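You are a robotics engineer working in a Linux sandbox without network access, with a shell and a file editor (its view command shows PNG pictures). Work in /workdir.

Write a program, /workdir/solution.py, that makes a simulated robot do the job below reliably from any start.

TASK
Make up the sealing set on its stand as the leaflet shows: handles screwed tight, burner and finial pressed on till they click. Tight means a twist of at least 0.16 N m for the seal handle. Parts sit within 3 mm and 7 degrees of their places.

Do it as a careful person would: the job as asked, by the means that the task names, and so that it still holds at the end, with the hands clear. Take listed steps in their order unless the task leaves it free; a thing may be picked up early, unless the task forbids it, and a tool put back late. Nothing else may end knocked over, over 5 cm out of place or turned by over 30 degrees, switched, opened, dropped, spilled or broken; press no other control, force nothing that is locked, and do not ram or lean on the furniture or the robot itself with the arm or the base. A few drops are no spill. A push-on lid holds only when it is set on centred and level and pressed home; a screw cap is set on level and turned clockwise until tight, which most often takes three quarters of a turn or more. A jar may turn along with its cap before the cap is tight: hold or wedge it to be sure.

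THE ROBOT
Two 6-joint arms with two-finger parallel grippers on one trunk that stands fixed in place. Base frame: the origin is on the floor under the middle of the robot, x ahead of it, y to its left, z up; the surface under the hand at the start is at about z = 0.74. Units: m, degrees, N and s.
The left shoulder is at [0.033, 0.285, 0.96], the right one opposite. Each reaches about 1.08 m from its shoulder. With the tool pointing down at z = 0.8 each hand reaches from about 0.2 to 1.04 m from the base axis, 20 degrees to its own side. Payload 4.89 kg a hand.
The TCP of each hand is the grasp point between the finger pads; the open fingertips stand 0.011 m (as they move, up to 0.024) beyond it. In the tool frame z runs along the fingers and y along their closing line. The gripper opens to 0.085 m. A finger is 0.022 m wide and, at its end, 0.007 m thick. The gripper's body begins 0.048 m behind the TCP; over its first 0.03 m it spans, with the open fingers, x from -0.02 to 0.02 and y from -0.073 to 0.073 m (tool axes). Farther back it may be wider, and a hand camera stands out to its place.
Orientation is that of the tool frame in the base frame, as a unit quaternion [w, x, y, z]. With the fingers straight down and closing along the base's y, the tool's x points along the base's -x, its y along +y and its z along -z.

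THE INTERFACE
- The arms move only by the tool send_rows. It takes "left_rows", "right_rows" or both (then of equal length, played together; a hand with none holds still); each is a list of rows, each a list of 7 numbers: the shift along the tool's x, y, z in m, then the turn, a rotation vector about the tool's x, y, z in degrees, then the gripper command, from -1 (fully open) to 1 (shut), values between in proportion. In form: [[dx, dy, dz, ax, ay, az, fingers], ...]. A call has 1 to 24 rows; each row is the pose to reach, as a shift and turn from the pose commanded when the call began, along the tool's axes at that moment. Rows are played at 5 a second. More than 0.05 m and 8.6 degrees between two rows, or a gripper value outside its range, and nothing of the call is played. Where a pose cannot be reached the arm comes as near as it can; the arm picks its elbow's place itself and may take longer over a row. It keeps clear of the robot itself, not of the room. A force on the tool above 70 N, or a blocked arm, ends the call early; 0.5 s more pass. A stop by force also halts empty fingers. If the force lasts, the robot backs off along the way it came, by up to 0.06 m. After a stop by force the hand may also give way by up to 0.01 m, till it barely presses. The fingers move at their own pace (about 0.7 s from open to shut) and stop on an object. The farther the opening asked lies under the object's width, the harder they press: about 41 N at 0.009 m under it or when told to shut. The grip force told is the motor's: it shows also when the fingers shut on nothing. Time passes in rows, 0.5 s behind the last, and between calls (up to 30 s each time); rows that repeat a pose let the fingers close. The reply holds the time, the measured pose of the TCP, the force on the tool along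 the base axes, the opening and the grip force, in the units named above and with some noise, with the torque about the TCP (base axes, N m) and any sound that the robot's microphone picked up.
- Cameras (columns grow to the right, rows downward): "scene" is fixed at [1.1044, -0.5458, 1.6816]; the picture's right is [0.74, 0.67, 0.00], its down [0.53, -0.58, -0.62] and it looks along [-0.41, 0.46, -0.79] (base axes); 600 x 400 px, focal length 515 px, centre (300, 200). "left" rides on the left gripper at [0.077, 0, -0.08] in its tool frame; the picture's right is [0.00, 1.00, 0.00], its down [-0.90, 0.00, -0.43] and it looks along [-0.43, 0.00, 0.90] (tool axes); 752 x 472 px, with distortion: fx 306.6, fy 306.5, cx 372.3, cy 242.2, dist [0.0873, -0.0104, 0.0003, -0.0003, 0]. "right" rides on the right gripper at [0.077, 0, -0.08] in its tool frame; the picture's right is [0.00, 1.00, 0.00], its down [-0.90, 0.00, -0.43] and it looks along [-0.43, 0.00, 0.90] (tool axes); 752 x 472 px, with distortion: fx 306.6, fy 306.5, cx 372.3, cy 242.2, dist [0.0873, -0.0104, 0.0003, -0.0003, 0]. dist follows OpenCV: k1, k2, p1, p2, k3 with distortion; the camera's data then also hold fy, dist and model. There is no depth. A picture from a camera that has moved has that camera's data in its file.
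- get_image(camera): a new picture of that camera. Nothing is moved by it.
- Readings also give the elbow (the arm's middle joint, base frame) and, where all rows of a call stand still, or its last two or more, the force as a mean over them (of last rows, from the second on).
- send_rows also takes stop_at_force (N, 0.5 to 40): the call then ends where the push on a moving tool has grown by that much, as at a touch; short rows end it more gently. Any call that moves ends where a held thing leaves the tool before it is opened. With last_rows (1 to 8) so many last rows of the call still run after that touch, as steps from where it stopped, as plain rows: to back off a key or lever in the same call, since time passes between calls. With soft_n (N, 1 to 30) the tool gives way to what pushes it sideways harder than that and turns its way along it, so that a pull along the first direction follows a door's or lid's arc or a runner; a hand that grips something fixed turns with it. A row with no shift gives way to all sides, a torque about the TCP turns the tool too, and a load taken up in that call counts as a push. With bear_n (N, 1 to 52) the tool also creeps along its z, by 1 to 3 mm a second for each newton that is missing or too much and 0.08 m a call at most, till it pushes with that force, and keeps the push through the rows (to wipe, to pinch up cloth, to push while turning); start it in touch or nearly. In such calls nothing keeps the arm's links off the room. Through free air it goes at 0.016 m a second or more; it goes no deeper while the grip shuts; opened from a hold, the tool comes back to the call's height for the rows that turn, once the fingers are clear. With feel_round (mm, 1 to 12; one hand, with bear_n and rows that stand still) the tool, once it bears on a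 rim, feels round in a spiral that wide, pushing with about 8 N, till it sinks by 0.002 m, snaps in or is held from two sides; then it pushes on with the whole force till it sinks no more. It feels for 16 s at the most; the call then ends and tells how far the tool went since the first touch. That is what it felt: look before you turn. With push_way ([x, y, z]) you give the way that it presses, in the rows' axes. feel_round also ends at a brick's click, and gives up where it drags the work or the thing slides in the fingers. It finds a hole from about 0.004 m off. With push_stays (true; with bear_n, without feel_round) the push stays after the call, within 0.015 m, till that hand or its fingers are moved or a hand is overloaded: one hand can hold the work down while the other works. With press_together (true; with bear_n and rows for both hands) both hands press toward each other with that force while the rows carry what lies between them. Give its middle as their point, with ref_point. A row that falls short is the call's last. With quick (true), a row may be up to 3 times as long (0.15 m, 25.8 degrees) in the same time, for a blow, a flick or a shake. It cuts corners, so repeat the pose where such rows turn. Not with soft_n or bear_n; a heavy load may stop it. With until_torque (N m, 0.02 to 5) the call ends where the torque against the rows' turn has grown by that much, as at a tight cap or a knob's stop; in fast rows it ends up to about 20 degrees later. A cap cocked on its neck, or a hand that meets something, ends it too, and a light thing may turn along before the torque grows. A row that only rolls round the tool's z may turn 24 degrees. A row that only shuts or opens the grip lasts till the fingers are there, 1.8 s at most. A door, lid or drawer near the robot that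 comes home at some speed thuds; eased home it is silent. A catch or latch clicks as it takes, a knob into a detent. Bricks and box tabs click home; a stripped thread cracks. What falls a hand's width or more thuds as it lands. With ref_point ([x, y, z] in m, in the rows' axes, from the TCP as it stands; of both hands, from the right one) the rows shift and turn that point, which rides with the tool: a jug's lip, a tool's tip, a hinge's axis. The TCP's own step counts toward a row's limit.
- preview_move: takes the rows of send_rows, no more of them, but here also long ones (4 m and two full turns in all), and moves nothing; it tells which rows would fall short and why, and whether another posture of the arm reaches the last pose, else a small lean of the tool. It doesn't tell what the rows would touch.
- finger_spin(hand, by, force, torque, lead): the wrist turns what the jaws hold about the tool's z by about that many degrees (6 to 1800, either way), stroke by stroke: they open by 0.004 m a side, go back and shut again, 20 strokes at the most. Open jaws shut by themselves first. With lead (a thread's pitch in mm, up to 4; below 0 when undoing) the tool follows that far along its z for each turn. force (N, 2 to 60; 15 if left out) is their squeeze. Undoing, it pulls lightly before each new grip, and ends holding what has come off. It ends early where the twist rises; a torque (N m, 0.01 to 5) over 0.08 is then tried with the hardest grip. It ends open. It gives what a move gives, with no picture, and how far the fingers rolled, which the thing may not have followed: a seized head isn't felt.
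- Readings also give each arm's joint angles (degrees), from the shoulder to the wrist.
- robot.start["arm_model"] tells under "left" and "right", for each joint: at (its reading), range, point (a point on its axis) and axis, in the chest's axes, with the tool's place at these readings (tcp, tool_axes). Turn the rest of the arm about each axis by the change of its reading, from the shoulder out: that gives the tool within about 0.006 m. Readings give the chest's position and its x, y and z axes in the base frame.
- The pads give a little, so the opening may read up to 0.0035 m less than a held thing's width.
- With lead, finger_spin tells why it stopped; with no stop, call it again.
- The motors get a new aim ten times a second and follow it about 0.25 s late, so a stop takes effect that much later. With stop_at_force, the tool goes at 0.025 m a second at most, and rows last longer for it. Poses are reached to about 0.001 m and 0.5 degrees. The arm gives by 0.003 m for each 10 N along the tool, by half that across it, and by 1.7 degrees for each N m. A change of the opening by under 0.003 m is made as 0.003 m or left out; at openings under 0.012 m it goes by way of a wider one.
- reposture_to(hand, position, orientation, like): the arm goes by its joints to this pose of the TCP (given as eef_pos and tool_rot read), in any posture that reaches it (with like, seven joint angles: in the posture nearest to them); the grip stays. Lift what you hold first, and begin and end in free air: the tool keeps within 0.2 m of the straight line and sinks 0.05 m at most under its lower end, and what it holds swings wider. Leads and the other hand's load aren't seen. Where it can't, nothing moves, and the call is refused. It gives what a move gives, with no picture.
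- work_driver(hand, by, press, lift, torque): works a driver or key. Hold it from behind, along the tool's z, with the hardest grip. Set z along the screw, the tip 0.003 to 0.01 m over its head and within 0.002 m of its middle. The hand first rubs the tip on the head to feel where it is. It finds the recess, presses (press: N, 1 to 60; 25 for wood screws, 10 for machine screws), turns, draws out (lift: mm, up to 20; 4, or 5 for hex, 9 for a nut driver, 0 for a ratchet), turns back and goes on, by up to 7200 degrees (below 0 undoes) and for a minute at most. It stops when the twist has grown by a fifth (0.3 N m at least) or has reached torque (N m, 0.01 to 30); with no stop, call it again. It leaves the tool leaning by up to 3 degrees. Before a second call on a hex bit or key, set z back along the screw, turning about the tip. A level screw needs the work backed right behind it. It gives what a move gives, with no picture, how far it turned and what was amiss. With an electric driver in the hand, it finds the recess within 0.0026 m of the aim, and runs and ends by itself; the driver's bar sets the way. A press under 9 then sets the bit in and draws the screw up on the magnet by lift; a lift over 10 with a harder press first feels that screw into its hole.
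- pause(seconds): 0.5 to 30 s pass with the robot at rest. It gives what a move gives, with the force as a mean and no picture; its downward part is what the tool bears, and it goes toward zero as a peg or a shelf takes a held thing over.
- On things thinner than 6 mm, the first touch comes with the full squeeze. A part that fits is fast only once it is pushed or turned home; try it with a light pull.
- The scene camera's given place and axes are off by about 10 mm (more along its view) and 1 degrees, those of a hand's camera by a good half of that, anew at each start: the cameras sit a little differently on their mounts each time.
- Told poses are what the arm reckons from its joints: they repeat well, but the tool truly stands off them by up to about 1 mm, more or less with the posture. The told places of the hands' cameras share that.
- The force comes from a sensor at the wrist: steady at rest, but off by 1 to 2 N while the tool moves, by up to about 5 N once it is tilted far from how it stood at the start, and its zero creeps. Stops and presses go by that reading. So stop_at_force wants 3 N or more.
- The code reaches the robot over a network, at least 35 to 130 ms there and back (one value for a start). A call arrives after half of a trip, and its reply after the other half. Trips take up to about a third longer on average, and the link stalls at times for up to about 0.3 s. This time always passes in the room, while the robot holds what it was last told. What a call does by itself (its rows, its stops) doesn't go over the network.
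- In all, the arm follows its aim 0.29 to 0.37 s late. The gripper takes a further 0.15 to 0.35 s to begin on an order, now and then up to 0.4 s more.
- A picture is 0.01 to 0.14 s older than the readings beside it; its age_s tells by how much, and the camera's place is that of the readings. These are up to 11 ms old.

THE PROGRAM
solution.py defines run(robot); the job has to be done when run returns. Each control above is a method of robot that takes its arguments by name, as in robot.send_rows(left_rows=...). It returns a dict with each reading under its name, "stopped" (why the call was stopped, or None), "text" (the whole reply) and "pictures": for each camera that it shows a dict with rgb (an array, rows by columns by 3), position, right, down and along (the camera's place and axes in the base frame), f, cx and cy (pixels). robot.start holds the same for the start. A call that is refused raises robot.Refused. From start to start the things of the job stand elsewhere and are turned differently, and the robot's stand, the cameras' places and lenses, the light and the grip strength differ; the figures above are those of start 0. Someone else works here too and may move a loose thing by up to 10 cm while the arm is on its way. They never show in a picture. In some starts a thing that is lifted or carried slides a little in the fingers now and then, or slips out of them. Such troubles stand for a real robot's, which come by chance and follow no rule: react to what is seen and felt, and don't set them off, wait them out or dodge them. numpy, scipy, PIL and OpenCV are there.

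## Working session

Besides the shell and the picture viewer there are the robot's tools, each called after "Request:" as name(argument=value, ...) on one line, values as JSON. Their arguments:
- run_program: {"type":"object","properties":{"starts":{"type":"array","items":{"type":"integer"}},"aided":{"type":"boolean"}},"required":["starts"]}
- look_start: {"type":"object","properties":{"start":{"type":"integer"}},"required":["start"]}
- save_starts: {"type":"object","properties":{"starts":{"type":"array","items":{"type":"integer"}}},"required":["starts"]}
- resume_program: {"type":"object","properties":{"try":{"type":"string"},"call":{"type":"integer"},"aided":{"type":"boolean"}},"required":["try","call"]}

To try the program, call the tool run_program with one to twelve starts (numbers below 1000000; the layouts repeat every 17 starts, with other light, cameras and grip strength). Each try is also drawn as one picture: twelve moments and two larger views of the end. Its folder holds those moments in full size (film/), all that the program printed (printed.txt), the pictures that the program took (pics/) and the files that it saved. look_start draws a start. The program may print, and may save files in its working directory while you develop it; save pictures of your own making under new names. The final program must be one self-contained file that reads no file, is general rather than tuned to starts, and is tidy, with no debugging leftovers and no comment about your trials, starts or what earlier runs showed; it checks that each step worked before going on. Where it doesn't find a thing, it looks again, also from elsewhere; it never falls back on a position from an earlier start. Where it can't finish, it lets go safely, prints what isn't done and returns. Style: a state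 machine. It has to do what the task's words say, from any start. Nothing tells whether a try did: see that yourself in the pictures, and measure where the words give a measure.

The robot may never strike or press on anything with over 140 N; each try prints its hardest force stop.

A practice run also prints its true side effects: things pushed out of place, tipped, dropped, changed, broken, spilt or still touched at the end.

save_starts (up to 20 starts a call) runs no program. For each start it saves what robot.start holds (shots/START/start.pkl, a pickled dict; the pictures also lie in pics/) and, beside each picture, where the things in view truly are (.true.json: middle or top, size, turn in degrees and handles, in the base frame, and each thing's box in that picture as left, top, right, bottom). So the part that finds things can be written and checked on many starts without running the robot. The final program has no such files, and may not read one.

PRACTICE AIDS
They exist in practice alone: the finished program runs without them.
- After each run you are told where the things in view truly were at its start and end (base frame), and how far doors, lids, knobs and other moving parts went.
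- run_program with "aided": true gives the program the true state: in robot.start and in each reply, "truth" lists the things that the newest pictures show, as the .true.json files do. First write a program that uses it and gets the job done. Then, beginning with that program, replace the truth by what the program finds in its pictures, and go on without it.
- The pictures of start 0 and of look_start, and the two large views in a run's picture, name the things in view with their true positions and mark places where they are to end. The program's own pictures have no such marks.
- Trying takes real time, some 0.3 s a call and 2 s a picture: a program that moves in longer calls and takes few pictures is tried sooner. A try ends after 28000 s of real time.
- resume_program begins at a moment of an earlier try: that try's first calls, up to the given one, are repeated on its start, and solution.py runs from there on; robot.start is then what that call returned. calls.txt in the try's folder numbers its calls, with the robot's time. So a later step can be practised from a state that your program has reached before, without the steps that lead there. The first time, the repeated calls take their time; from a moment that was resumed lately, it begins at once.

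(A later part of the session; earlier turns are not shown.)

```bash
cd /workdir && wc -l src/*.py dev/*.py && cat src/a_head.py src/b_shapes.py
```

```text
   304 src/a_head.py
    91 src/b_shapes.py
   441 src/c_view.py
   183 src/d_arm.py
   202 src/e_world.py
   231 src/f_plan.py
   466 src/g_job.py
  1918 dev/_all.py
    17 dev/ba.py
    12 dev/e1.py
    22 dev/e2.py
    32 dev/e3.py
    48 dev/e4.py
    10 dev/e5.py
    56 dev/e6.py
    21 dev/e7.py
    18 dev/geo.py
    16 dev/kin.py
    32 dev/lib.py
    12 dev/m1.py
    24 dev/rec.py
    70 dev/shapeopt.py
    65 dev/standfit.py
    30 dev/t1.py
    26 dev/t_cal.py
    41 dev/t_col.py
    16 dev/t_m1.py
    12 dev/t_m2.py
    15 dev/t_m3.py
    16 dev/t_m4.py
    17 dev/t_m5.py
    33 dev/t_plan.py
    18 dev/t_search.py
    19 dev/t_shape.py
    15 dev/t_tray.py
    18 dev/t_tray2.py
    20 dev/t_tray3.py
    16 dev/t_world.py
    12 dev/vs.py
    50 dev/xlib.py
  4665 total
"""Makes up the sealing set on its stand, in the order of the leaflet.

Every thing on the table has a 3D model that is fitted to the edges in the hand cameras' pictures. The cameras are
calibrated on the stand. A state machine takes the parts one by one: find, grasp, carry, insert, fasten, check.
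"""
import itertools
from collections import Counter
from dataclasses import dataclass
from enum import Enum, auto
from functools import cache, cached_property

import cv2
import numpy as np
from scipy.optimize import least_squares
from scipy.spatial import cKDTree
from scipy.spatial.transform import Rotation

MM = 0.001
X, Y, Z = np.eye(3)
TABLE_Z = 0.74
STAND_HEIGHT = 28 * MM
TRAY_FLOOR = 5 * MM


# ---------------------------------------------------------------- geometry

def turn(axis, degrees):
    return cv2.Rodrigues(np.radians(np.multiply(axis, degrees)))[0]


def cross(a, b):
    return np.array([a[1] * b[2] - a[2] * b[1], a[2] * b[0] - a[0] * b[2], a[0] * b[1] - a[1] * b[0]])


def unit(v):
    return v / np.maximum(np.linalg.norm(v, axis=-1, keepdims=True), 1e-12)


def length(v):
    return float(np.linalg.norm(v))


def bearing(v):
    return float(np.degrees(np.arctan2(v[1], v[0])))


def angle_between(a, b):
    return float(np.degrees(np.arctan2(length(cross(a, b)), a @ b)))


def swing(a, b):
    """The shortest rotation that takes direction a to direction b."""
    return turn(unit(cross(a, b)), angle_between(a, b))


def wrap(degrees, period=360):
    return (degrees + period / 2) % period - period / 2


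class Pose:
    def __init__(self, p=(0, 0, 0), R=np.eye(3)):
        self.p, self.R = np.array(p, float), np.array(R, float)

    def __matmul__(self, other):
        return Pose(self.out(other.p), self.R @ other.R)

    def inverse(self):
        return Pose(-self.p @ self.R, self.R.T)

    def out(self, points):
        return np.asarray(points) @ self.R.T + self.p

    def into(self, points):
        return (np.asarray(points) - self.p) @ self.R

    def shifted(self, by):
        return Pose(self.p + by, self.R)

    def raised(self, height):
        """This pose, lifted to the height if it is lower."""
        return self.shifted(Z * max(height - self.p[2], 0))

    def turned(self, R, about):
        return Pose(about + R @ (self.p - about), R @ self.R)


def flat_pose(x, y, z, yaw=0.0):
    return Pose((x, y, z), turn(Z, yaw))


def grid_of(centre, radius, step):
    """Points of a level grid within a circle."""
    count = int(radius / step)
    points = np.stack(np.meshgrid(*[np.arange(-count, count + 1) * step] * 2, [0]), axis=-1).reshape(-1, 3)
    return centre + points[np.linalg.norm(points, axis=1) <= radius]


def line(a, b, step, margin=0.0):
    """Points along a straight edge, with its direction."""
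    a, b = np.array(a, float), np.array(b, float)
    count = max(int(length(b - a) * (1 - 2 * margin) / step), 1)
    share = margin + (1 - 2 * margin) * (np.arange(count) + 0.5) / count
    return a + share[:, None] * (b - a), np.tile(unit(b - a), (count, 1))


def circle(centre, radius, step):
    angles = np.linspace(0, 2 * np.pi, max(int(2 * np.pi * radius / step), 10), endpoint=False)
    outward = np.c_[np.cos(angles), np.sin(angles), 0 * angles]
    return np.add(centre, radius * outward), np.cross(Z, outward)


class Box:
    def __init__(self, x, y, z):
        """Spans along the three axes, in mm."""
        self.low, self.high = np.sort([x, y, z], axis=1).T * MM
        self.corners = np.array(list(itertools.product(*zip(self.low, self.high))))

    def distance(self, points):
        beyond = np.maximum(self.low - points, points - self.high)
        return np.linalg.norm(np.maximum(beyond, 0), axis=-1) + np.minimum(beyond.max(axis=-1), 0)

    def contains(self, points, margin):
        return ((points > self.low - margin) & (points < self.high + margin)).all(axis=-1)

    def edges(self, eye, step):
        seen = [eye < self.low, eye > self.high]
        found = []
        for along, i, j in itertools.product(range(3), (0, 1), (0, 1)):
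            u, v = (along + 1) % 3, (along + 2) % 3
            if seen[i][u] or seen[j][v]:
                a, b = self.low.copy(), self.high.copy()
                a[u] = b[u] = (self.low, self.high)[i][u]
                a[v] = b[v] = (self.low, self.high)[j][v]
                found.append(line(a, b, step, 0.06))
        return found

    def hulls(self):
        return [self.corners]

    def skin(self, step):
        """Points on the surface, closer together along the edges than on the faces."""
        found = []
        for gap, faces in ((step, 2), (3 * step, 1)):
            grid = [np.linspace(a, b, int(np.ceil((b - a) / gap)) + 1) for a, b in zip(self.low, self.high)]
            points = np.stack(np.meshgrid(*grid), axis=-1).reshape(-1, 3)
            found.append(points[((points == self.low) | (points == self.high)).sum(axis=1) >= faces])
        return np.vstack(found)


class Lathe:
    def __init__(self, *profile, at=(0, 0)):
        """A solid of revolution from (radius, height) pairs in mm, bottom to top."""
        self.radii, self.heights = np.array(profile, float).T * MM
        self.centre = np.array([*at, 0.0]) * MM
        self.outline = np.c_[np.r_[0, self.radii, 0], np.r_[self.heights[0], self.heights, self.heights[-1]]]
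        self.normals = unit(np.diff(self.outline, axis=0)[:, ::-1] * [1, -1])
        reach = self.radii.max()
        self.low = self.centre + [-reach, -reach, self.heights[0]]
        self.high = self.centre + [reach, reach, self.heights[-1]]

    def distance(self, points):
        local = points - self.centre
        section = np.stack([np.hypot(local[..., 0], local[..., 1]), local[..., 2]], axis=-1)[..., None, :]
        start, side = self.outline[:-1], np.diff(self.outline, axis=0)
        share = np.clip(((section - start) * side).sum(axis=-1) / (side ** 2).sum(axis=-1), 0, 1)
        gap = np.linalg.norm(section - start - share[..., None] * side, axis=-1).min(axis=-1)
        return np.where(self.contains(points, 0), -gap, gap)

    def contains(self, points, margin):
        local = points - self.centre
        height = local[..., 2]
        return ((height > self.heights[0] - margin) & (height < self.heights[-1] + margin)
                & (np.hypot(local[..., 0], local[..., 1]) < np.interp(height, self.heights, self.radii) + margin))

    def edges(self, eye, step):
        eye = eye - self.centre
        found = []
        for k, (radius, height) in enumerate(zip(self.radii, self.heights)):
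            below, above = self.normals[k], self.normals[k + 1]
            if below[0] * above[1] - below[1] * above[0] > 0:
                points, tangents = circle([0, 0, height], radius, step)
                sight = np.c_[points[:, :2] @ eye[:2] / radius - radius, eye[2] - points[:, 2]]
                low_seen, high_seen = sight @ below > 0, sight @ above > 0
                keep = low_seen | high_seen if below @ above < 0.55 else low_seen != high_seen
                found.append((points[keep] + self.centre, tangents[keep]))
        for (r0, z0), (r1, z1), normal in zip(self.outline[1:-2], self.outline[2:-1], self.normals[1:-1]):
            spread = (normal[0] * r0 - normal[1] * (eye[2] - z0)) / max(normal[0] * length(eye[:2]), 1e-9)
            if abs(spread) < 1 and z1 - z0 > step / 2:
                for side in (-1, 1):
                    angle = np.arctan2(eye[1], eye[0]) + side * np.arccos(spread)
                    outward = np.array([np.cos(angle), np.sin(angle), 0])
                    found.append(line(self.centre + r0 * outward + z0 * Z, self.centre + r1 * outward + z1 * Z, step))
        return found

    def hulls(self):
        rings = [circle(self.centre + z * Z, r, r / 3)[0] for r, z in zip(self.radii, self.heights)]
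        return [np.vstack(pair) for pair in zip(rings, rings[1:])]

    def skin(self, step):
        heights = np.unique(np.r_[self.heights, np.arange(self.heights[0], self.heights[-1], step)])
        rings = [(np.interp(z, self.heights, self.radii), z) for z in heights]
        rings += [(r, self.heights[end]) for end in (0, -1) for r in np.arange(step, self.radii[end], 2 * step)]
        return np.vstack([circle(self.centre + z * Z, r, step)[0] for r, z in rings])


class Shape:
    """Pieces that make up a thing, and rims: edges drawn anticlockwise about their darker side."""

    def __init__(self, *pieces, rims=(), step=1.5 * MM, outlined=True):
        self.pieces, self.rims, self.step, self.outlined = pieces, list(rims), step, outlined
        self.low = np.min([piece.low for piece in pieces], axis=0)
        self.high = np.max([piece.high for piece in pieces], axis=0)
        self.middle = (self.low + self.high) / 2
        self.height = self.high[2]
        self.size = length(self.high - self.middle)
        self.skin = np.vstack([piece.skin(2.5 * MM) for piece in pieces])


class Part(Shape):
    """A loose part of the set, standing on z = 0. grips are the stretches of its axis where it can be held, as
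    (from, to, width, cost); work is the fingertips' height and the width with which it is screwed or pressed on;
    tilts are the angles at which it can come to rest."""

    def __init__(self, material, *pieces, grips, work=None, tilts=(0, 90), square=False, reversible=False, **look):
        super().__init__(*pieces, **look)
        self.material, self.grips, self.work, self.tilts = material, grips, work, tilts
        self.square, self.reversible = square, reversible


def round_rim(x, y, z, radius, step=1.5, facing=1):
    points, tangents = circle(np.array([x, y, z]) * MM, radius * MM, step * MM)
    return points, facing * tangents, facing


def square_rim(x, y, z, half_x, half_y, step=2.0, dark_inside=True):
    corners = np.array([[x + i * half_x, y + j * half_y, z] for i, j in ((-1, -1), (1, -1), (1, 1), (-1, 1))]) * MM
    corners = corners if dark_inside else corners[::-1]
    sides = [line(a, b, step * MM, min(0.15, 2 * MM / length(b - a))) for a, b in zip(corners, np.roll(corners, -1, 0))]
    return *(np.vstack(each) for each in zip(*sides)), 1


def bore(radius, z=0):
    """The rim of a bore in a part's underside (z = 0) or top."""
    return round_rim(0, 0, z, radius, 1, facing=1 if z else -1)


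class Thing:
    def __init__(self, kind, pose):
        self.kind, self.pose, self.shape = kind, pose, SHAPES[kind]

    @property
    def middle(self):
        return self.pose.out(self.shape.middle)

    @property
    def axis(self):
        return self.pose.R[:, 2]

    def at(self, pose):
        return Thing(self.kind, pose)

    def is_near(self, other):
        return length(self.middle - other.middle) < 4 * MM and angle_between(self.axis, other.axis) < 25

    def distance(self, points):
        local = self.pose.into(points)
        return np.min([piece.distance(local) for piece in self.shape.pieces], axis=0)

    @property
    def skin(self):
        return self.pose.out(self.shape.skin)

    @property
    def inside(self):
        return self.pose.out(self.shape.skin[::7] * 0.7 + self.shape.middle * 0.3)

    @property
    def tilt(self):
        return angle_between(self.axis, Z)

    def edges(self, eye):
        """Points and directions of the edges that face the eye, and which of them are rims."""
        shape, eye = self.shape, self.pose.into(eye)
        outline = [e for piece in shape.pieces for e in piece.edges(eye, shape.step)] if shape.outlined else []
        rims = [(points, tangents) for points, tangents, facing in shape.rims
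                if facing * unit(eye - points[0])[2] > 0.25]
        points, tangents = (np.vstack(each) for each in zip((np.zeros((0, 3)),) * 2, *outline, *rims))
        is_rim = np.arange(len(points)) >= sum(len(edge[0]) for edge in outline)
        return self.pose.out(points), tangents @ self.pose.R.T, is_rim

    def hides(self, points, eye, margin):
        """Which of the points lie behind this thing, seen from the eye."""
        hidden = np.zeros(len(points), bool)
        start = self.pose.into(points)
        sight = unit(self.pose.into(eye) - start) + 1e-12
        for piece in self.shape.pieces:
            a, b = (piece.low - margin - start) / sight, (piece.high + margin - start) / sight
            enter, leave = np.maximum(np.minimum(a, b).max(axis=1), 0), np.maximum(a, b).min(axis=1)
            hit = leave > enter
            if isinstance(piece, Lathe) and hit.any():
                way = enter[hit, None] + (leave - enter)[hit, None] * np.linspace(0, 1, 30)
                hit[hit] = piece.contains(start[hit, None] + way[..., None] * sight[hit, None], margin).any(axis=1)
            hidden |= hit
        return hidden


# ---------------------------------------------------------------- the things (mm)

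SOCKETS = [(-98, 45), (-36, 45), (26, 45)]
WELL = (94, 43)
BATON_HOLES = [(-100, -50), (-58, -50), (-16, -50), (26, -50)]
SPINDLE = (88, -42)
LEAFLET_LEAN = 30
TRAYS = {'left': 'lamp tray', 'right': 'seal tray'}
FLOORS = {'lamp tray': TRAY_FLOOR, 'seal tray': TRAY_FLOOR, 'stand': STAND_HEIGHT}


def tray(half_x, half_y, *fittings):
    walls = [Box((-half_x, half_x), (side * half_y, side * (half_y - 4)), (5, 13)) for side in (-1, 1)]
    walls += [Box((side * half_x, side * (half_x - 4)), (-half_y, half_y), (5, 13)) for side in (-1, 1)]
    return Shape(*walls, *fittings, outlined=False,
                 rims=[square_rim(0, 0, 13, half_x - 4.2, half_y - 4.2, 6),
                       square_rim(0, 0, 13, half_x - 0.3, half_y - 0.3, 6, dark_inside=False)])


def spool(colour):
    return Part(colour, Lathe((21.3, 0), (21.3, 17)), rims=[bore(4.2), bore(4.2, 17)],
                grips=[(0, 17, 42, 0)], reversible=True)


def baton(colour):
    return Part(colour, Box((-5.9, 5.9), (-5.9, 5.9), (0, 90)), step=2 * MM,
                grips=[(35, 90, 12, 0)], square=True, reversible=True)


SHAPES = {
    'stand': Shape(Box((-130, 130), (-85, 85), (0, 28)), Lathe((3.5, 28), (3.5, 74), at=SPINDLE), outlined=False,
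                   rims=[square_rim(0, 0, 28, 130, 85, 6, dark_inside=False), round_rim(*WELL, 28, 22.6, 2.5),
                         *(square_rim(x, y, 28, 13.5, 13.5, 2.5) for x, y in SOCKETS),
                         *(square_rim(x, y, 28, 6.6, 6.6) for x, y in BATON_HOLES)]),
    'lamp tray': tray(120, 105, Box((-97.5, -68.5), (-85, 85), (5, 19))),
    'seal tray': tray(110, 100, *(Lathe((3, 5), (3, 17), at=(-68, y)) for y in (-60, 0, 60))),
    'leaflet': Shape(Box((-213, 213), (0, 300), (-3, 0)), outlined=False,
                     rims=[square_rim(0, 150, 0, 213, 150, 8, dark_inside=False)]),
    'die': Part('brass', Box((-12.7, 12.7), (-12.7, 12.7), (0, 26)), Lathe((3.8, 26), (3.8, 48), (3.2, 49)),
                grips=[(0, 26, 26, 0), (27, 48, 7.6, 4)], square=True),
    'ferrule': Part('steel', Lathe((10.45, 0), (10.45, 12)), rims=[bore(4.2), bore(4.2, 12)],
                    grips=[(0, 12, 21, 0)], reversible=True),
    'handle': Part('dark wood', Lathe((10, 0), (9.9, 16.5), (7.3, 26.6), (13.45, 39.6), (13.5, 61.5), (6.9, 68)),
                   grips=[(40, 61, 27.7, 0), (0, 16, 20, 3)], work=(45, 27.7), tilts=(0, 86, 180)),
    'lamp': Part('copper', Lathe((21.5, 0), (21.5, 33.4), (7.4, 40), (7.4, 48.5)),
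                 grips=[(0, 33, 43.7, 0), (40, 48.5, 15, 3)]),
    'burner': Part('brass', Lathe((12.5, 0), (12.5, 14.2), (5.8, 14.3), (5.8, 21.7), (2.3, 23.7), (2.3, 28.4)),
                   rims=[bore(7.6)], grips=[(0, 14, 26, 0), (14.5, 22, 12, 1)], work=(15.5, 12), tilts=(0, 90, 125)),
    'snuffer': Part('steel', Lathe((9.3, 0), (9.3, 21.6), (5.6, 24.7), (1, 26)), rims=[bore(6.6)],
                    grips=[(0, 21.5, 18.8, 0)], tilts=(0, 90, 180)),
    'green spool': spool('green'),
    'red spool': spool('red'),
    'finial': Part('brass', Lathe((8.7, 0), (8.7, 15.5), (5.2, 17.3), (1, 18)), rims=[bore(3.8)],
                   grips=[(0, 15, 17.6, 0)], work=(21, 0), tilts=(0, 90, 180)),
    'red baton': baton('red'),
    'green baton': baton('green'),
    'blue baton': baton('blue'),
}


@dataclass
class Step:
    """A part's place on the stand: its axis, and the height of its underside where it first meets the opening or pin
    (entry), where it comes to rest when set on, and where it is home. on is the step of the part that carries it;
    part is the part once it is set on."""
    name: str
    kind: str
    place: tuple
    entry: float
    rest: float
    home: float
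    on: 'Step' = None
    part: 'Thing' = None
    done: bool = False


def leaflet_steps():
    dies = [Step(f'die {k}', 'die', place, 28, 14, 14) for k, place in enumerate(SOCKETS, 1)]
    ferrules = [Step(f'ferrule {k}', 'ferrule', die.place, 63, 40, 40, die) for k, die in enumerate(dies, 1)]
    handles = [Step(f'handle {k}', 'handle', die.place, 63, 59.5, 52, die) for k, die in enumerate(dies, 1)]
    lamp = Step('lamp', 'lamp', WELL, 28, 14, 14)
    burner = Step('burner', 'burner', WELL, 63, 56, 54, lamp)
    colours = ('red', 'red', 'green', 'blue')
    return [*dies, *ferrules, *handles, lamp, burner, Step('snuffer', 'snuffer', WELL, 82, 68, 68, burner),
            Step('green spool', 'green spool', SPINDLE, 74, 28, 28),
            Step('red spool', 'red spool', SPINDLE, 74, 45, 45),
            Step('finial', 'finial', SPINDLE, 74, 66, 64.5),
            *(Step(f'baton {k} ({colour})', f'{colour} baton', place, 28, 14, 14)
              for k, (colour, place) in enumerate(zip(colours, BATON_HOLES), 1))]
```

```bash
cd /workdir && cat src/d_arm.py src/e_world.py
```

```text
# ---------------------------------------------------------------- the arms

JOINT_LIMITS = np.array([(-100, 100), (-60, 105), (15, 158), (-20, 215), (25, 155), (-171, 171)])
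CAMERA_IN_TOOL = {'left': Pose((0.0771, 0.0005, -0.0783), CAMERA_AXES),
                  'right': Pose((0.0773, -0.0005, -0.0797), CAMERA_AXES)}
SIGN = {'left': 1, 'right': -1}
DOWN = np.diag([-1.0, 1, -1])
SHUT = 0.0


class Trouble(Exception):
    """A step did not work out; the state machine decides how to go on."""


def tool_axes(yaw, pitch=0.0):
    return turn(Z, yaw) @ DOWN @ turn(Y, pitch)


def shoulder(side):
    return np.array([0.06, 0.42 * SIGN[side], 0.96])


def posture(side, tool):
    """The arm's joint angles and the middles of its joints from the hand to the shoulder; None if out of reach.
    The last angle grows as the tool turns about its own z."""
    mirror = np.array([1, -SIGN[side], 1])
    base = shoulder('right')
    x, z = tool.R[:, 0] * mirror, tool.R[:, 2] * mirror
    wrist = tool.p * mirror - 0.242 * z - base
    if length(wrist[:2]) < 0.2:
        return None
    pan = np.arctan2(wrist[1], wrist[0]) - np.arcsin(0.134 / length(wrist[:2]))
    ahead, aside = np.array([[np.cos(pan), np.sin(pan), 0], [-np.sin(pan), np.cos(pan), 0]])
    link = unit(cross(z, aside))
    knuckle = wrist - 0.1 * link
    bend = ((knuckle @ ahead) ** 2 + knuckle[2] ** 2 - 0.425 ** 2 - 0.392 ** 2) / (2 * 0.425 * 0.392)
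    if abs(bend) > 1:
        return None
    elbow = np.arccos(bend)
    lift = np.arctan2(knuckle @ ahead, knuckle[2]) - np.arctan2(0.392 * np.sin(elbow), 0.425 + 0.392 * bend)
    angles = np.degrees([pan, lift, elbow, lift + elbow + np.pi / 2 - np.arctan2(link @ ahead, link[2]),
                         np.arccos(z @ aside), -SIGN[side] * np.arctan2(cross(x, link) @ z, -link @ x)])
    if (angles < JOINT_LIMITS[:, 0]).any() or (angles > JOINT_LIMITS[:, 1]).any():
        return None
    elbow_at = 0.425 * (np.sin(lift) * ahead + np.cos(lift) * Z)
    joints = np.array([wrist + 0.11 * z, wrist, knuckle, knuckle - 0.14 * aside, elbow_at, elbow_at + 0.138 * aside,
                       0.138 * aside])
    return angles, (joints + base) * mirror


def within_reach(side, tool):
    """The pose, drawn toward the shoulder until the arm reaches it."""
    inward = unit((shoulder(side) - tool.p) * [1, 1, 0])
    for by in np.arange(0, 0.4, 0.01):
        if posture(side, tool.shifted(by * inward)):
            return tool.shifted((by + 0.01) * inward) if by else tool
    raise Trouble(f'a place is out of reach of the {side} arm')


def vantage(side, target, yaw, distance, pitch=0):
    """A pose of the tool in which its camera looks at the target from a distance, between and ahead of the fingers."""
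    R = tool_axes(bearing(target - shoulder(side)) + yaw, pitch)
    return within_reach(side, Pose(target - R @ (CAMERA_IN_TOOL[side].p + distance * unit(Z - 0.3 * X)), R))


def between(side, start, goal):
    """A function from 0..1 to the poses on the straight way, twisting round the way that the wrist allows, and the
    way's length and turn."""
    axis, tilt = unit(cross(start.R[:, 2], goal.R[:, 2])), angle_between(start.R[:, 2], goal.R[:, 2])
    twist = bearing(((turn(axis, tilt) @ start.R).T @ goal.R)[:, 0])
    ends = [posture(side, pose) for pose in (start, goal)]
    if None not in ends:
        wanted = ends[1][0][5] - ends[0][0][5]
        twist = wanted + wrap(twist - wanted)

    def at(share):
        return Pose(start.p + share * (goal.p - start.p), turn(axis, tilt * share) @ start.R @ turn(Z, twist * share))
    return at, length(goal.p - start.p), float(np.hypot(tilt, twist))


def eased(effort):
    """Shares of a way that takes so many full-speed rows, with a soft start and end."""
    for count in itertools.count(1):
        rows = np.arange(1, count + 1)
        steps = np.minimum(np.minimum(0.5 * rows, 0.22 * rows[::-1] ** 1.4), 1)
        if steps.sum() >= effort:
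            return np.cumsum(steps) / steps.sum()


class Hand:
    """One arm. pose is where its tool is measured to be, aim where it was told to go."""

    def __init__(self, robot, side):
        self.robot, self.side = robot, side
        self.camera = Camera(CAMERA_IN_TOOL[side])
        self.asked, self.clicked = OPEN, False
        self.read(robot.start)
        self.lose_aim()

    def read(self, reply):
        side = self.side
        w, x, y, z = reply[side + '_tool_rot']
        self.pose = Pose(reply[side + '_eef_pos'], Rotation.from_quat([x, y, z, w]).as_matrix())
        self.force, self.torque = np.array(reply[side + '_force']), np.array(reply[side + '_ft_torque'])
        self.opening, self.squeeze = reply[side + '_grip_width'], reply[side + '_grip_force']
        self.text, self.stopped = reply.get('text', ''), reply.get('stopped')
        self.clicked |= any(line.startswith('heard') and ('snap' in line or 'click' in line)
                            for line in self.text.splitlines())

    def lose_aim(self):
        self.aim, self.doubt = self.pose, np.diag([1.5 * MM] * 3 + [0.02] * 3) ** 2

    def move_aim(self, pose):
        """Rows are relative to the aim, so an error in its turn grows into an error of place along the way."""
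        growth = np.eye(6)
        growth[:3, 3:] = np.cross(np.eye(3), pose.p - self.aim.p).T
        self.aim, self.doubt = pose, growth @ self.doubt @ growth.T + np.diag([0.03 * MM] * 3 + [1e-4] * 3) ** 2

    def correct_aim(self):
        """In free air the tool stands close to its aim: a Kalman step brings the two together."""
        gap = np.r_[self.pose.p - self.aim.p, Rotation.from_matrix(self.pose.R @ self.aim.R.T).as_rotvec()]
        noise = np.diag([0.5 * MM] * 3 + [0.004] * 3) ** 2
        if gap @ np.linalg.solve(self.doubt + noise, gap) > 40:
            return self.lose_aim()
        gain = self.doubt @ np.linalg.inv(self.doubt + noise)
        change = gain @ gap
        self.aim = Pose(self.aim.p + change[:3], turn(np.degrees(change[3:]), 1) @ self.aim.R)
        self.doubt -= gain @ self.doubt

    def play(self, poses, **options):
        """Sends the tool through the poses, one a row. Returns whether it went all the way."""
        fingers = float(np.clip(1 - 2 * self.asked / OPEN, -1, 1))
        for first in range(0, len(poses), 24):
            batch = poses[first:first + 24]
            steps = [self.aim.inverse() @ pose for pose in batch]
            rows = [[*step.p.tolist(), *Rotation.from_matrix(step.R).as_rotvec(degrees=True).tolist(), fingers]
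                    for step in steps]
            self.read(self.robot.send_rows(**{self.side + '_rows': rows}, **options))
            if self.stopped and "row's line" in self.text:
                way = unit(batch[-1].p - self.aim.p)
                self.move_aim(self.aim.shifted(way * ((self.pose.p - self.aim.p) @ way)))
                self.doubt[:3, :3] += np.outer(way, way) * MM ** 2
                return False
            if self.stopped or 'out of reach' in self.text or 'bear_n' in options:
                self.lose_aim()
                return False
            self.move_aim(batch[-1])
        return True

    def travel(self, *goals, speed=0.07):
        poses = []
        for start, goal in zip([self.aim, *goals], goals):
            at, distance, degrees = between(self.side, start, goal)
            if distance > 0.05 * MM or degrees > 0.05:
                poses += [at(share) for share in eased(max(distance / speed, degrees / 20))]
        if poses:
            if not self.play(poses + poses[-1:], quick=True):
                raise Trouble(f'the {self.side} arm was stopped on its way')
            self.correct_aim()

    def feel(self, way, newtons, row=5 * MM):
        """Moves by way until something pushes back. Returns whether it did."""
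        count = max(int(np.ceil(length(way) / row)), 1)
        return not self.play([self.aim.shifted(way * k / count) for k in range(1, count + 1)], stop_at_force=newtons)

    def rest(self, rows=2, **options):
        return self.play([self.aim] * rows, **options)

    def fingers(self, opening):
        self.asked = opening
        self.rest(1)

    def downward(self):
        return (-self.aim.R[2]).tolist()

    def holds(self, width):
        return self.asked == SHUT and max(width - 6 * MM, 3 * MM) < self.opening < width + 3 * MM

    def look(self):
        picture = self.robot.get_image(camera=self.side)['pictures'][self.side]
        return View(picture, self.camera, self.opening)


# ---------------------------------------------------------------- what is on the table

class World:
    """The stand, trays and leaflet, the loose parts, and the steps with the parts that are on the stand."""

    def __init__(self):
        self.fixtures, self.loose, self.steps = {}, [], leaflet_steps()

    @property
    def stand(self):
        return self.fixtures['stand']

    @property
    def mounted(self):
        return [step.part for step in self.steps if step.part]

    def things(self, apart=None):
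        return [thing for thing in [*self.fixtures.values(), *self.loose, *self.mounted] if thing is not apart]

    def missing(self):
        return Counter(step.kind for step in self.steps if not step.part) - Counter(part.kind for part in self.loose)

    def floor(self, points):
        """The height of the level surface under each point."""
        heights = np.full(len(points), TABLE_Z)
        for kind in FLOORS.keys() & self.fixtures.keys():
            thing = self.fixtures[kind]
            over = (np.abs(thing.pose.into(points)[:, :2]) < thing.shape.high[:2]).all(axis=1)
            heights[over] = np.maximum(heights[over], TABLE_Z + FLOORS[kind])
        return heights

    def seat(self, step, height):
        """The pose of a step's part with its underside at this height (mm) of the stand."""
        seat = self.stand.pose @ Pose(np.array([*step.place, height]) * MM)
        if step.on and step.on.part:
            seat.p[:2] = step.on.part.pose.out(Z * step.on.part.shape.height)[:2]
        return seat

    def move_stand(self, pose):
        change = pose @ self.stand.pose.inverse()
        for thing in [self.stand, *self.mounted]:
            thing.pose = change @ thing.pose

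    def height_of(self, part):
        return self.stand.pose.into(part.pose.p)[2] / MM

    def refit_stand(self, views):
        """Takes the stand's pose from pictures, also if it has been moved. Returns whether they bear it out."""
        stand = self.stand.at(self.stand.pose)
        share, count = fit(stand, views, self.loose + self.mounted, (2, 2, 0), (0, 0, 1), (4, 2.5, 1.5))
        if share < 0.55 and match(stand, views, 0.13, 45) > 0.4:
            share, count = fit(stand, views, [], (5, 5, 0), (0, 0, 3), (8, 4, 2.5, 1.5))
        if share < 0.55 or count < 40:
            return False
        self.move_stand(stand.pose)
        return True

    def fit_seated(self, part, views, apart=None, rise_mm=2.5):
        """Fits a part that stands upright in its place on the stand, and returns its likeness."""
        others = self.things(apart or part)
        fit(part, views, others, (0.5, 0.5, rise_mm), (0, 0, part.shape.square), (5, 2.5, 1.5))
        return likeness(part, views, others)

    def find_tray(self, kind, views, near):
        """Looks for a tray round a place. Returns whether its rim is clearly seen."""
        tray = Thing(kind, flat_pose(*near[:2], TABLE_Z))
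        if match(tray, views, 0.2, 45) < 0.35:
            return False
        sure = fit(tray, views, self.loose, (3, 3, 0), (0, 0, 1.5), (4, 2.5, 1.5))[0] > 0.55
        if sure or kind not in self.fixtures:
            self.fixtures[kind] = tray
        return sure

    def find_leaflet(self, views):
        """The leaflet leans back behind the seal tray."""
        behind = Pose((-0.16, 0, 0), turn(Z, 90) @ turn(X, 90 - LEAFLET_LEAN))
        leaflet = self.fixtures['leaflet'] = Thing('leaflet', self.fixtures['seal tray'].pose @ behind)
        match_leaflet(leaflet, views, 0.12, 10)
        fit(leaflet, views, [], (6, 6, 0), (0, 0, 2), (5, 3, 2))

    def settle(self, part, views, shift_mm=2, others=None):
        """Fits a loose part as it rests on a level floor, or as it leans if that fits clearly better. Returns its
        likeness."""
        others = self.things(part) if others is None else others
        turns = part.shape.square or 10 < part.tilt < 170
        fit(part, views, others, (shift_mm, shift_mm, 0), (0, 0, 5 * turns), (2 * shift_mm, 2.5, 1.5))
        level = likeness(part, views, others)
        if level and len(views) > 1:
            leaning = part.at(part.pose)
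            fit(leaning, views, others, (1, 1, 1), (4, 4, 2 * turns), (4, 2.5, 1.5))
            better = likeness(leaning, views, others) or 0
            if better > level + 0.12 and angle_between(leaning.axis, part.axis) > 3:
                part.pose = leaning.pose
                return better
        return level

    def overlaps(self, part):
        return any(length(other.middle - part.middle) < other.shape.size + part.shape.size
                   and other.distance(part.inside).min() < 0 for other in [self.stand, *self.loose, *self.mounted])

    def search(self, *areas):
        """Looks for the missing parts in areas, each given by its middle and pictures of it: first for clear standing
        ones, then for all."""
        grids = [grid_of(centre, 0.26, 2 * MM) for centre, _ in areas]
        for spots in grids:
            spots[:, 2] = self.floor(spots)
        for attitudes, least in (((False,), 0.62), ((False, True), 0.5)):
            candidates = []
            for (kind, count), lying in itertools.product(self.missing().items(), attitudes):
                for spots, (_, views) in zip(grids, areas):
                    tried = []
                    for score, part in guesses(kind, views, spots, lying):
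                        if len(tried) > count + 4 or score < least - 0.3:
                            break
                        if not self.overlaps(part) and not any(part.is_near(other) for other in tried):
                            candidates.append(((score + (self.settle(part, views) or 0)) / 2, part))
                            tried.append(part)
            for quality, part in sorted(candidates, key=lambda entry: -entry[0]):
                if quality > least and self.missing()[part.kind] and not self.overlaps(part):
                    self.loose.append(part)

    def review(self, views, centre, radius):
        """Refits the loose parts near a place, and forgets and returns those that are no longer where they were."""
        gone = []
        for part in self.loose:
            if length((part.middle - centre)[:2]) < radius and part not in views[0].carried:
                seen = part.at(part.pose)
                like = self.settle(seen, views, 2.5, self.things(part))
                if like is not None and like < 0.3:
                    gone.append(part)
                elif like is not None and like > 0.55:
                    part.pose = seen.pose
        self.loose = [part for part in self.loose if part not in gone]
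        return gone


MARGIN = 15 * MM
LINK_RADII = (0.042, 0.045, 0.045, 0.048, 0.06, 0.055)
LINK_SHARES = np.linspace(0, 1, 14)[:, None, None]


class Room:
    """The space that the things leave free, apart from the part that is being handled. Gaps count up to MARGIN."""

    def __init__(self, world, apart=None):
        self.world = world
        cloud = np.vstack([thing.skin for thing in world.things(apart)])
        self.cloud = cloud[np.argsort(cloud[:, 2])]
        self.heights = self.cloud[:, 2].copy()
        self.tree = cKDTree(self.cloud)

    def hand_gap(self, tool, opening, shifts=((0, 0, 0),)):
        """The gap under the hand at a pose, and round it at shifts from that pose."""
        hand = gripper(opening)
        corners = tool.out(hand.corners)
        gap = min((corners[:, 2] - self.world.floor(corners)).min(), MARGIN)
        if gap <= 0:
            return gap
        low, high = hand.corners.min(axis=0) - MARGIN, hand.corners.max(axis=0) + MARGIN
        for shift in shifts:
            local = tool.shifted(shift).into(
                self.cloud[np.searchsorted(self.heights, corners[:, 2].min() + shift[2] - MARGIN):])
            gap = min(gap, hand.distance(local[((local > low) & (local < high)).all(axis=1)]))
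            if gap <= 0:
                break
        return gap

    def arm_gap(self, joints):
        middles = joints[:-1] + LINK_SHARES * np.diff(joints, axis=0)
        free = np.minimum(self.tree.query(middles, distance_upper_bound=0.09)[0], middles[..., 2] - TABLE_Z)
        return min((free - LINK_RADII).min(), MARGIN)

    def part_gap(self, skin):
        return min(self.tree.query(skin, distance_upper_bound=MARGIN)[0].min(),
                   (skin[:, 2] - self.world.floor(skin)).min(), MARGIN)

    def gap(self, hand, tool, load):
        """The least gap round the arm, the hand and the points of its load (tool frame); below zero out of reach."""
        arm = posture(hand.side, tool)
        if arm is None:
            return -1.0
        return min(self.arm_gap(arm[1]), self.hand_gap(tool, hand.opening),
                   self.hand_gap(tool, hand.asked) if load is None else self.part_gap(tool.out(load)))

    def is_clear(self, hand, start, goal, load, margin):
        at, distance, degrees = between(hand.side, start, goal)
        shares = np.linspace(0, 1, int(distance / 0.012 + degrees / 7) + 2)
        return all(self.gap(hand, at(share), load) >= margin for share in shares)

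    def route(self, hand, goal, load=None):
        """Waypoints up, across and down to the goal. An empty hand crosses above the height of any loose part."""
        start = hand.aim
        margins = [min(self.gap(hand, pose, load) - 2 * MM, 3 * MM) for pose in (start, goal)]
        lowest = max(min(start.p[2], goal.p[2]), TABLE_Z + 0.125 if load is None else 0)
        for height in np.arange(lowest, 1.25, 0.015):
            up, across = (within_reach(hand.side, pose.raised(height)) for pose in (start, goal))
            if (self.is_clear(hand, up, across, load, 0.8 * MARGIN) and self.is_clear(hand, start, up, load, margins[0])
                    and self.is_clear(hand, across, goal, load, margins[1])):
                return up, across, goal
        raise Trouble(f'there is no free way for the {hand.side} arm')
```

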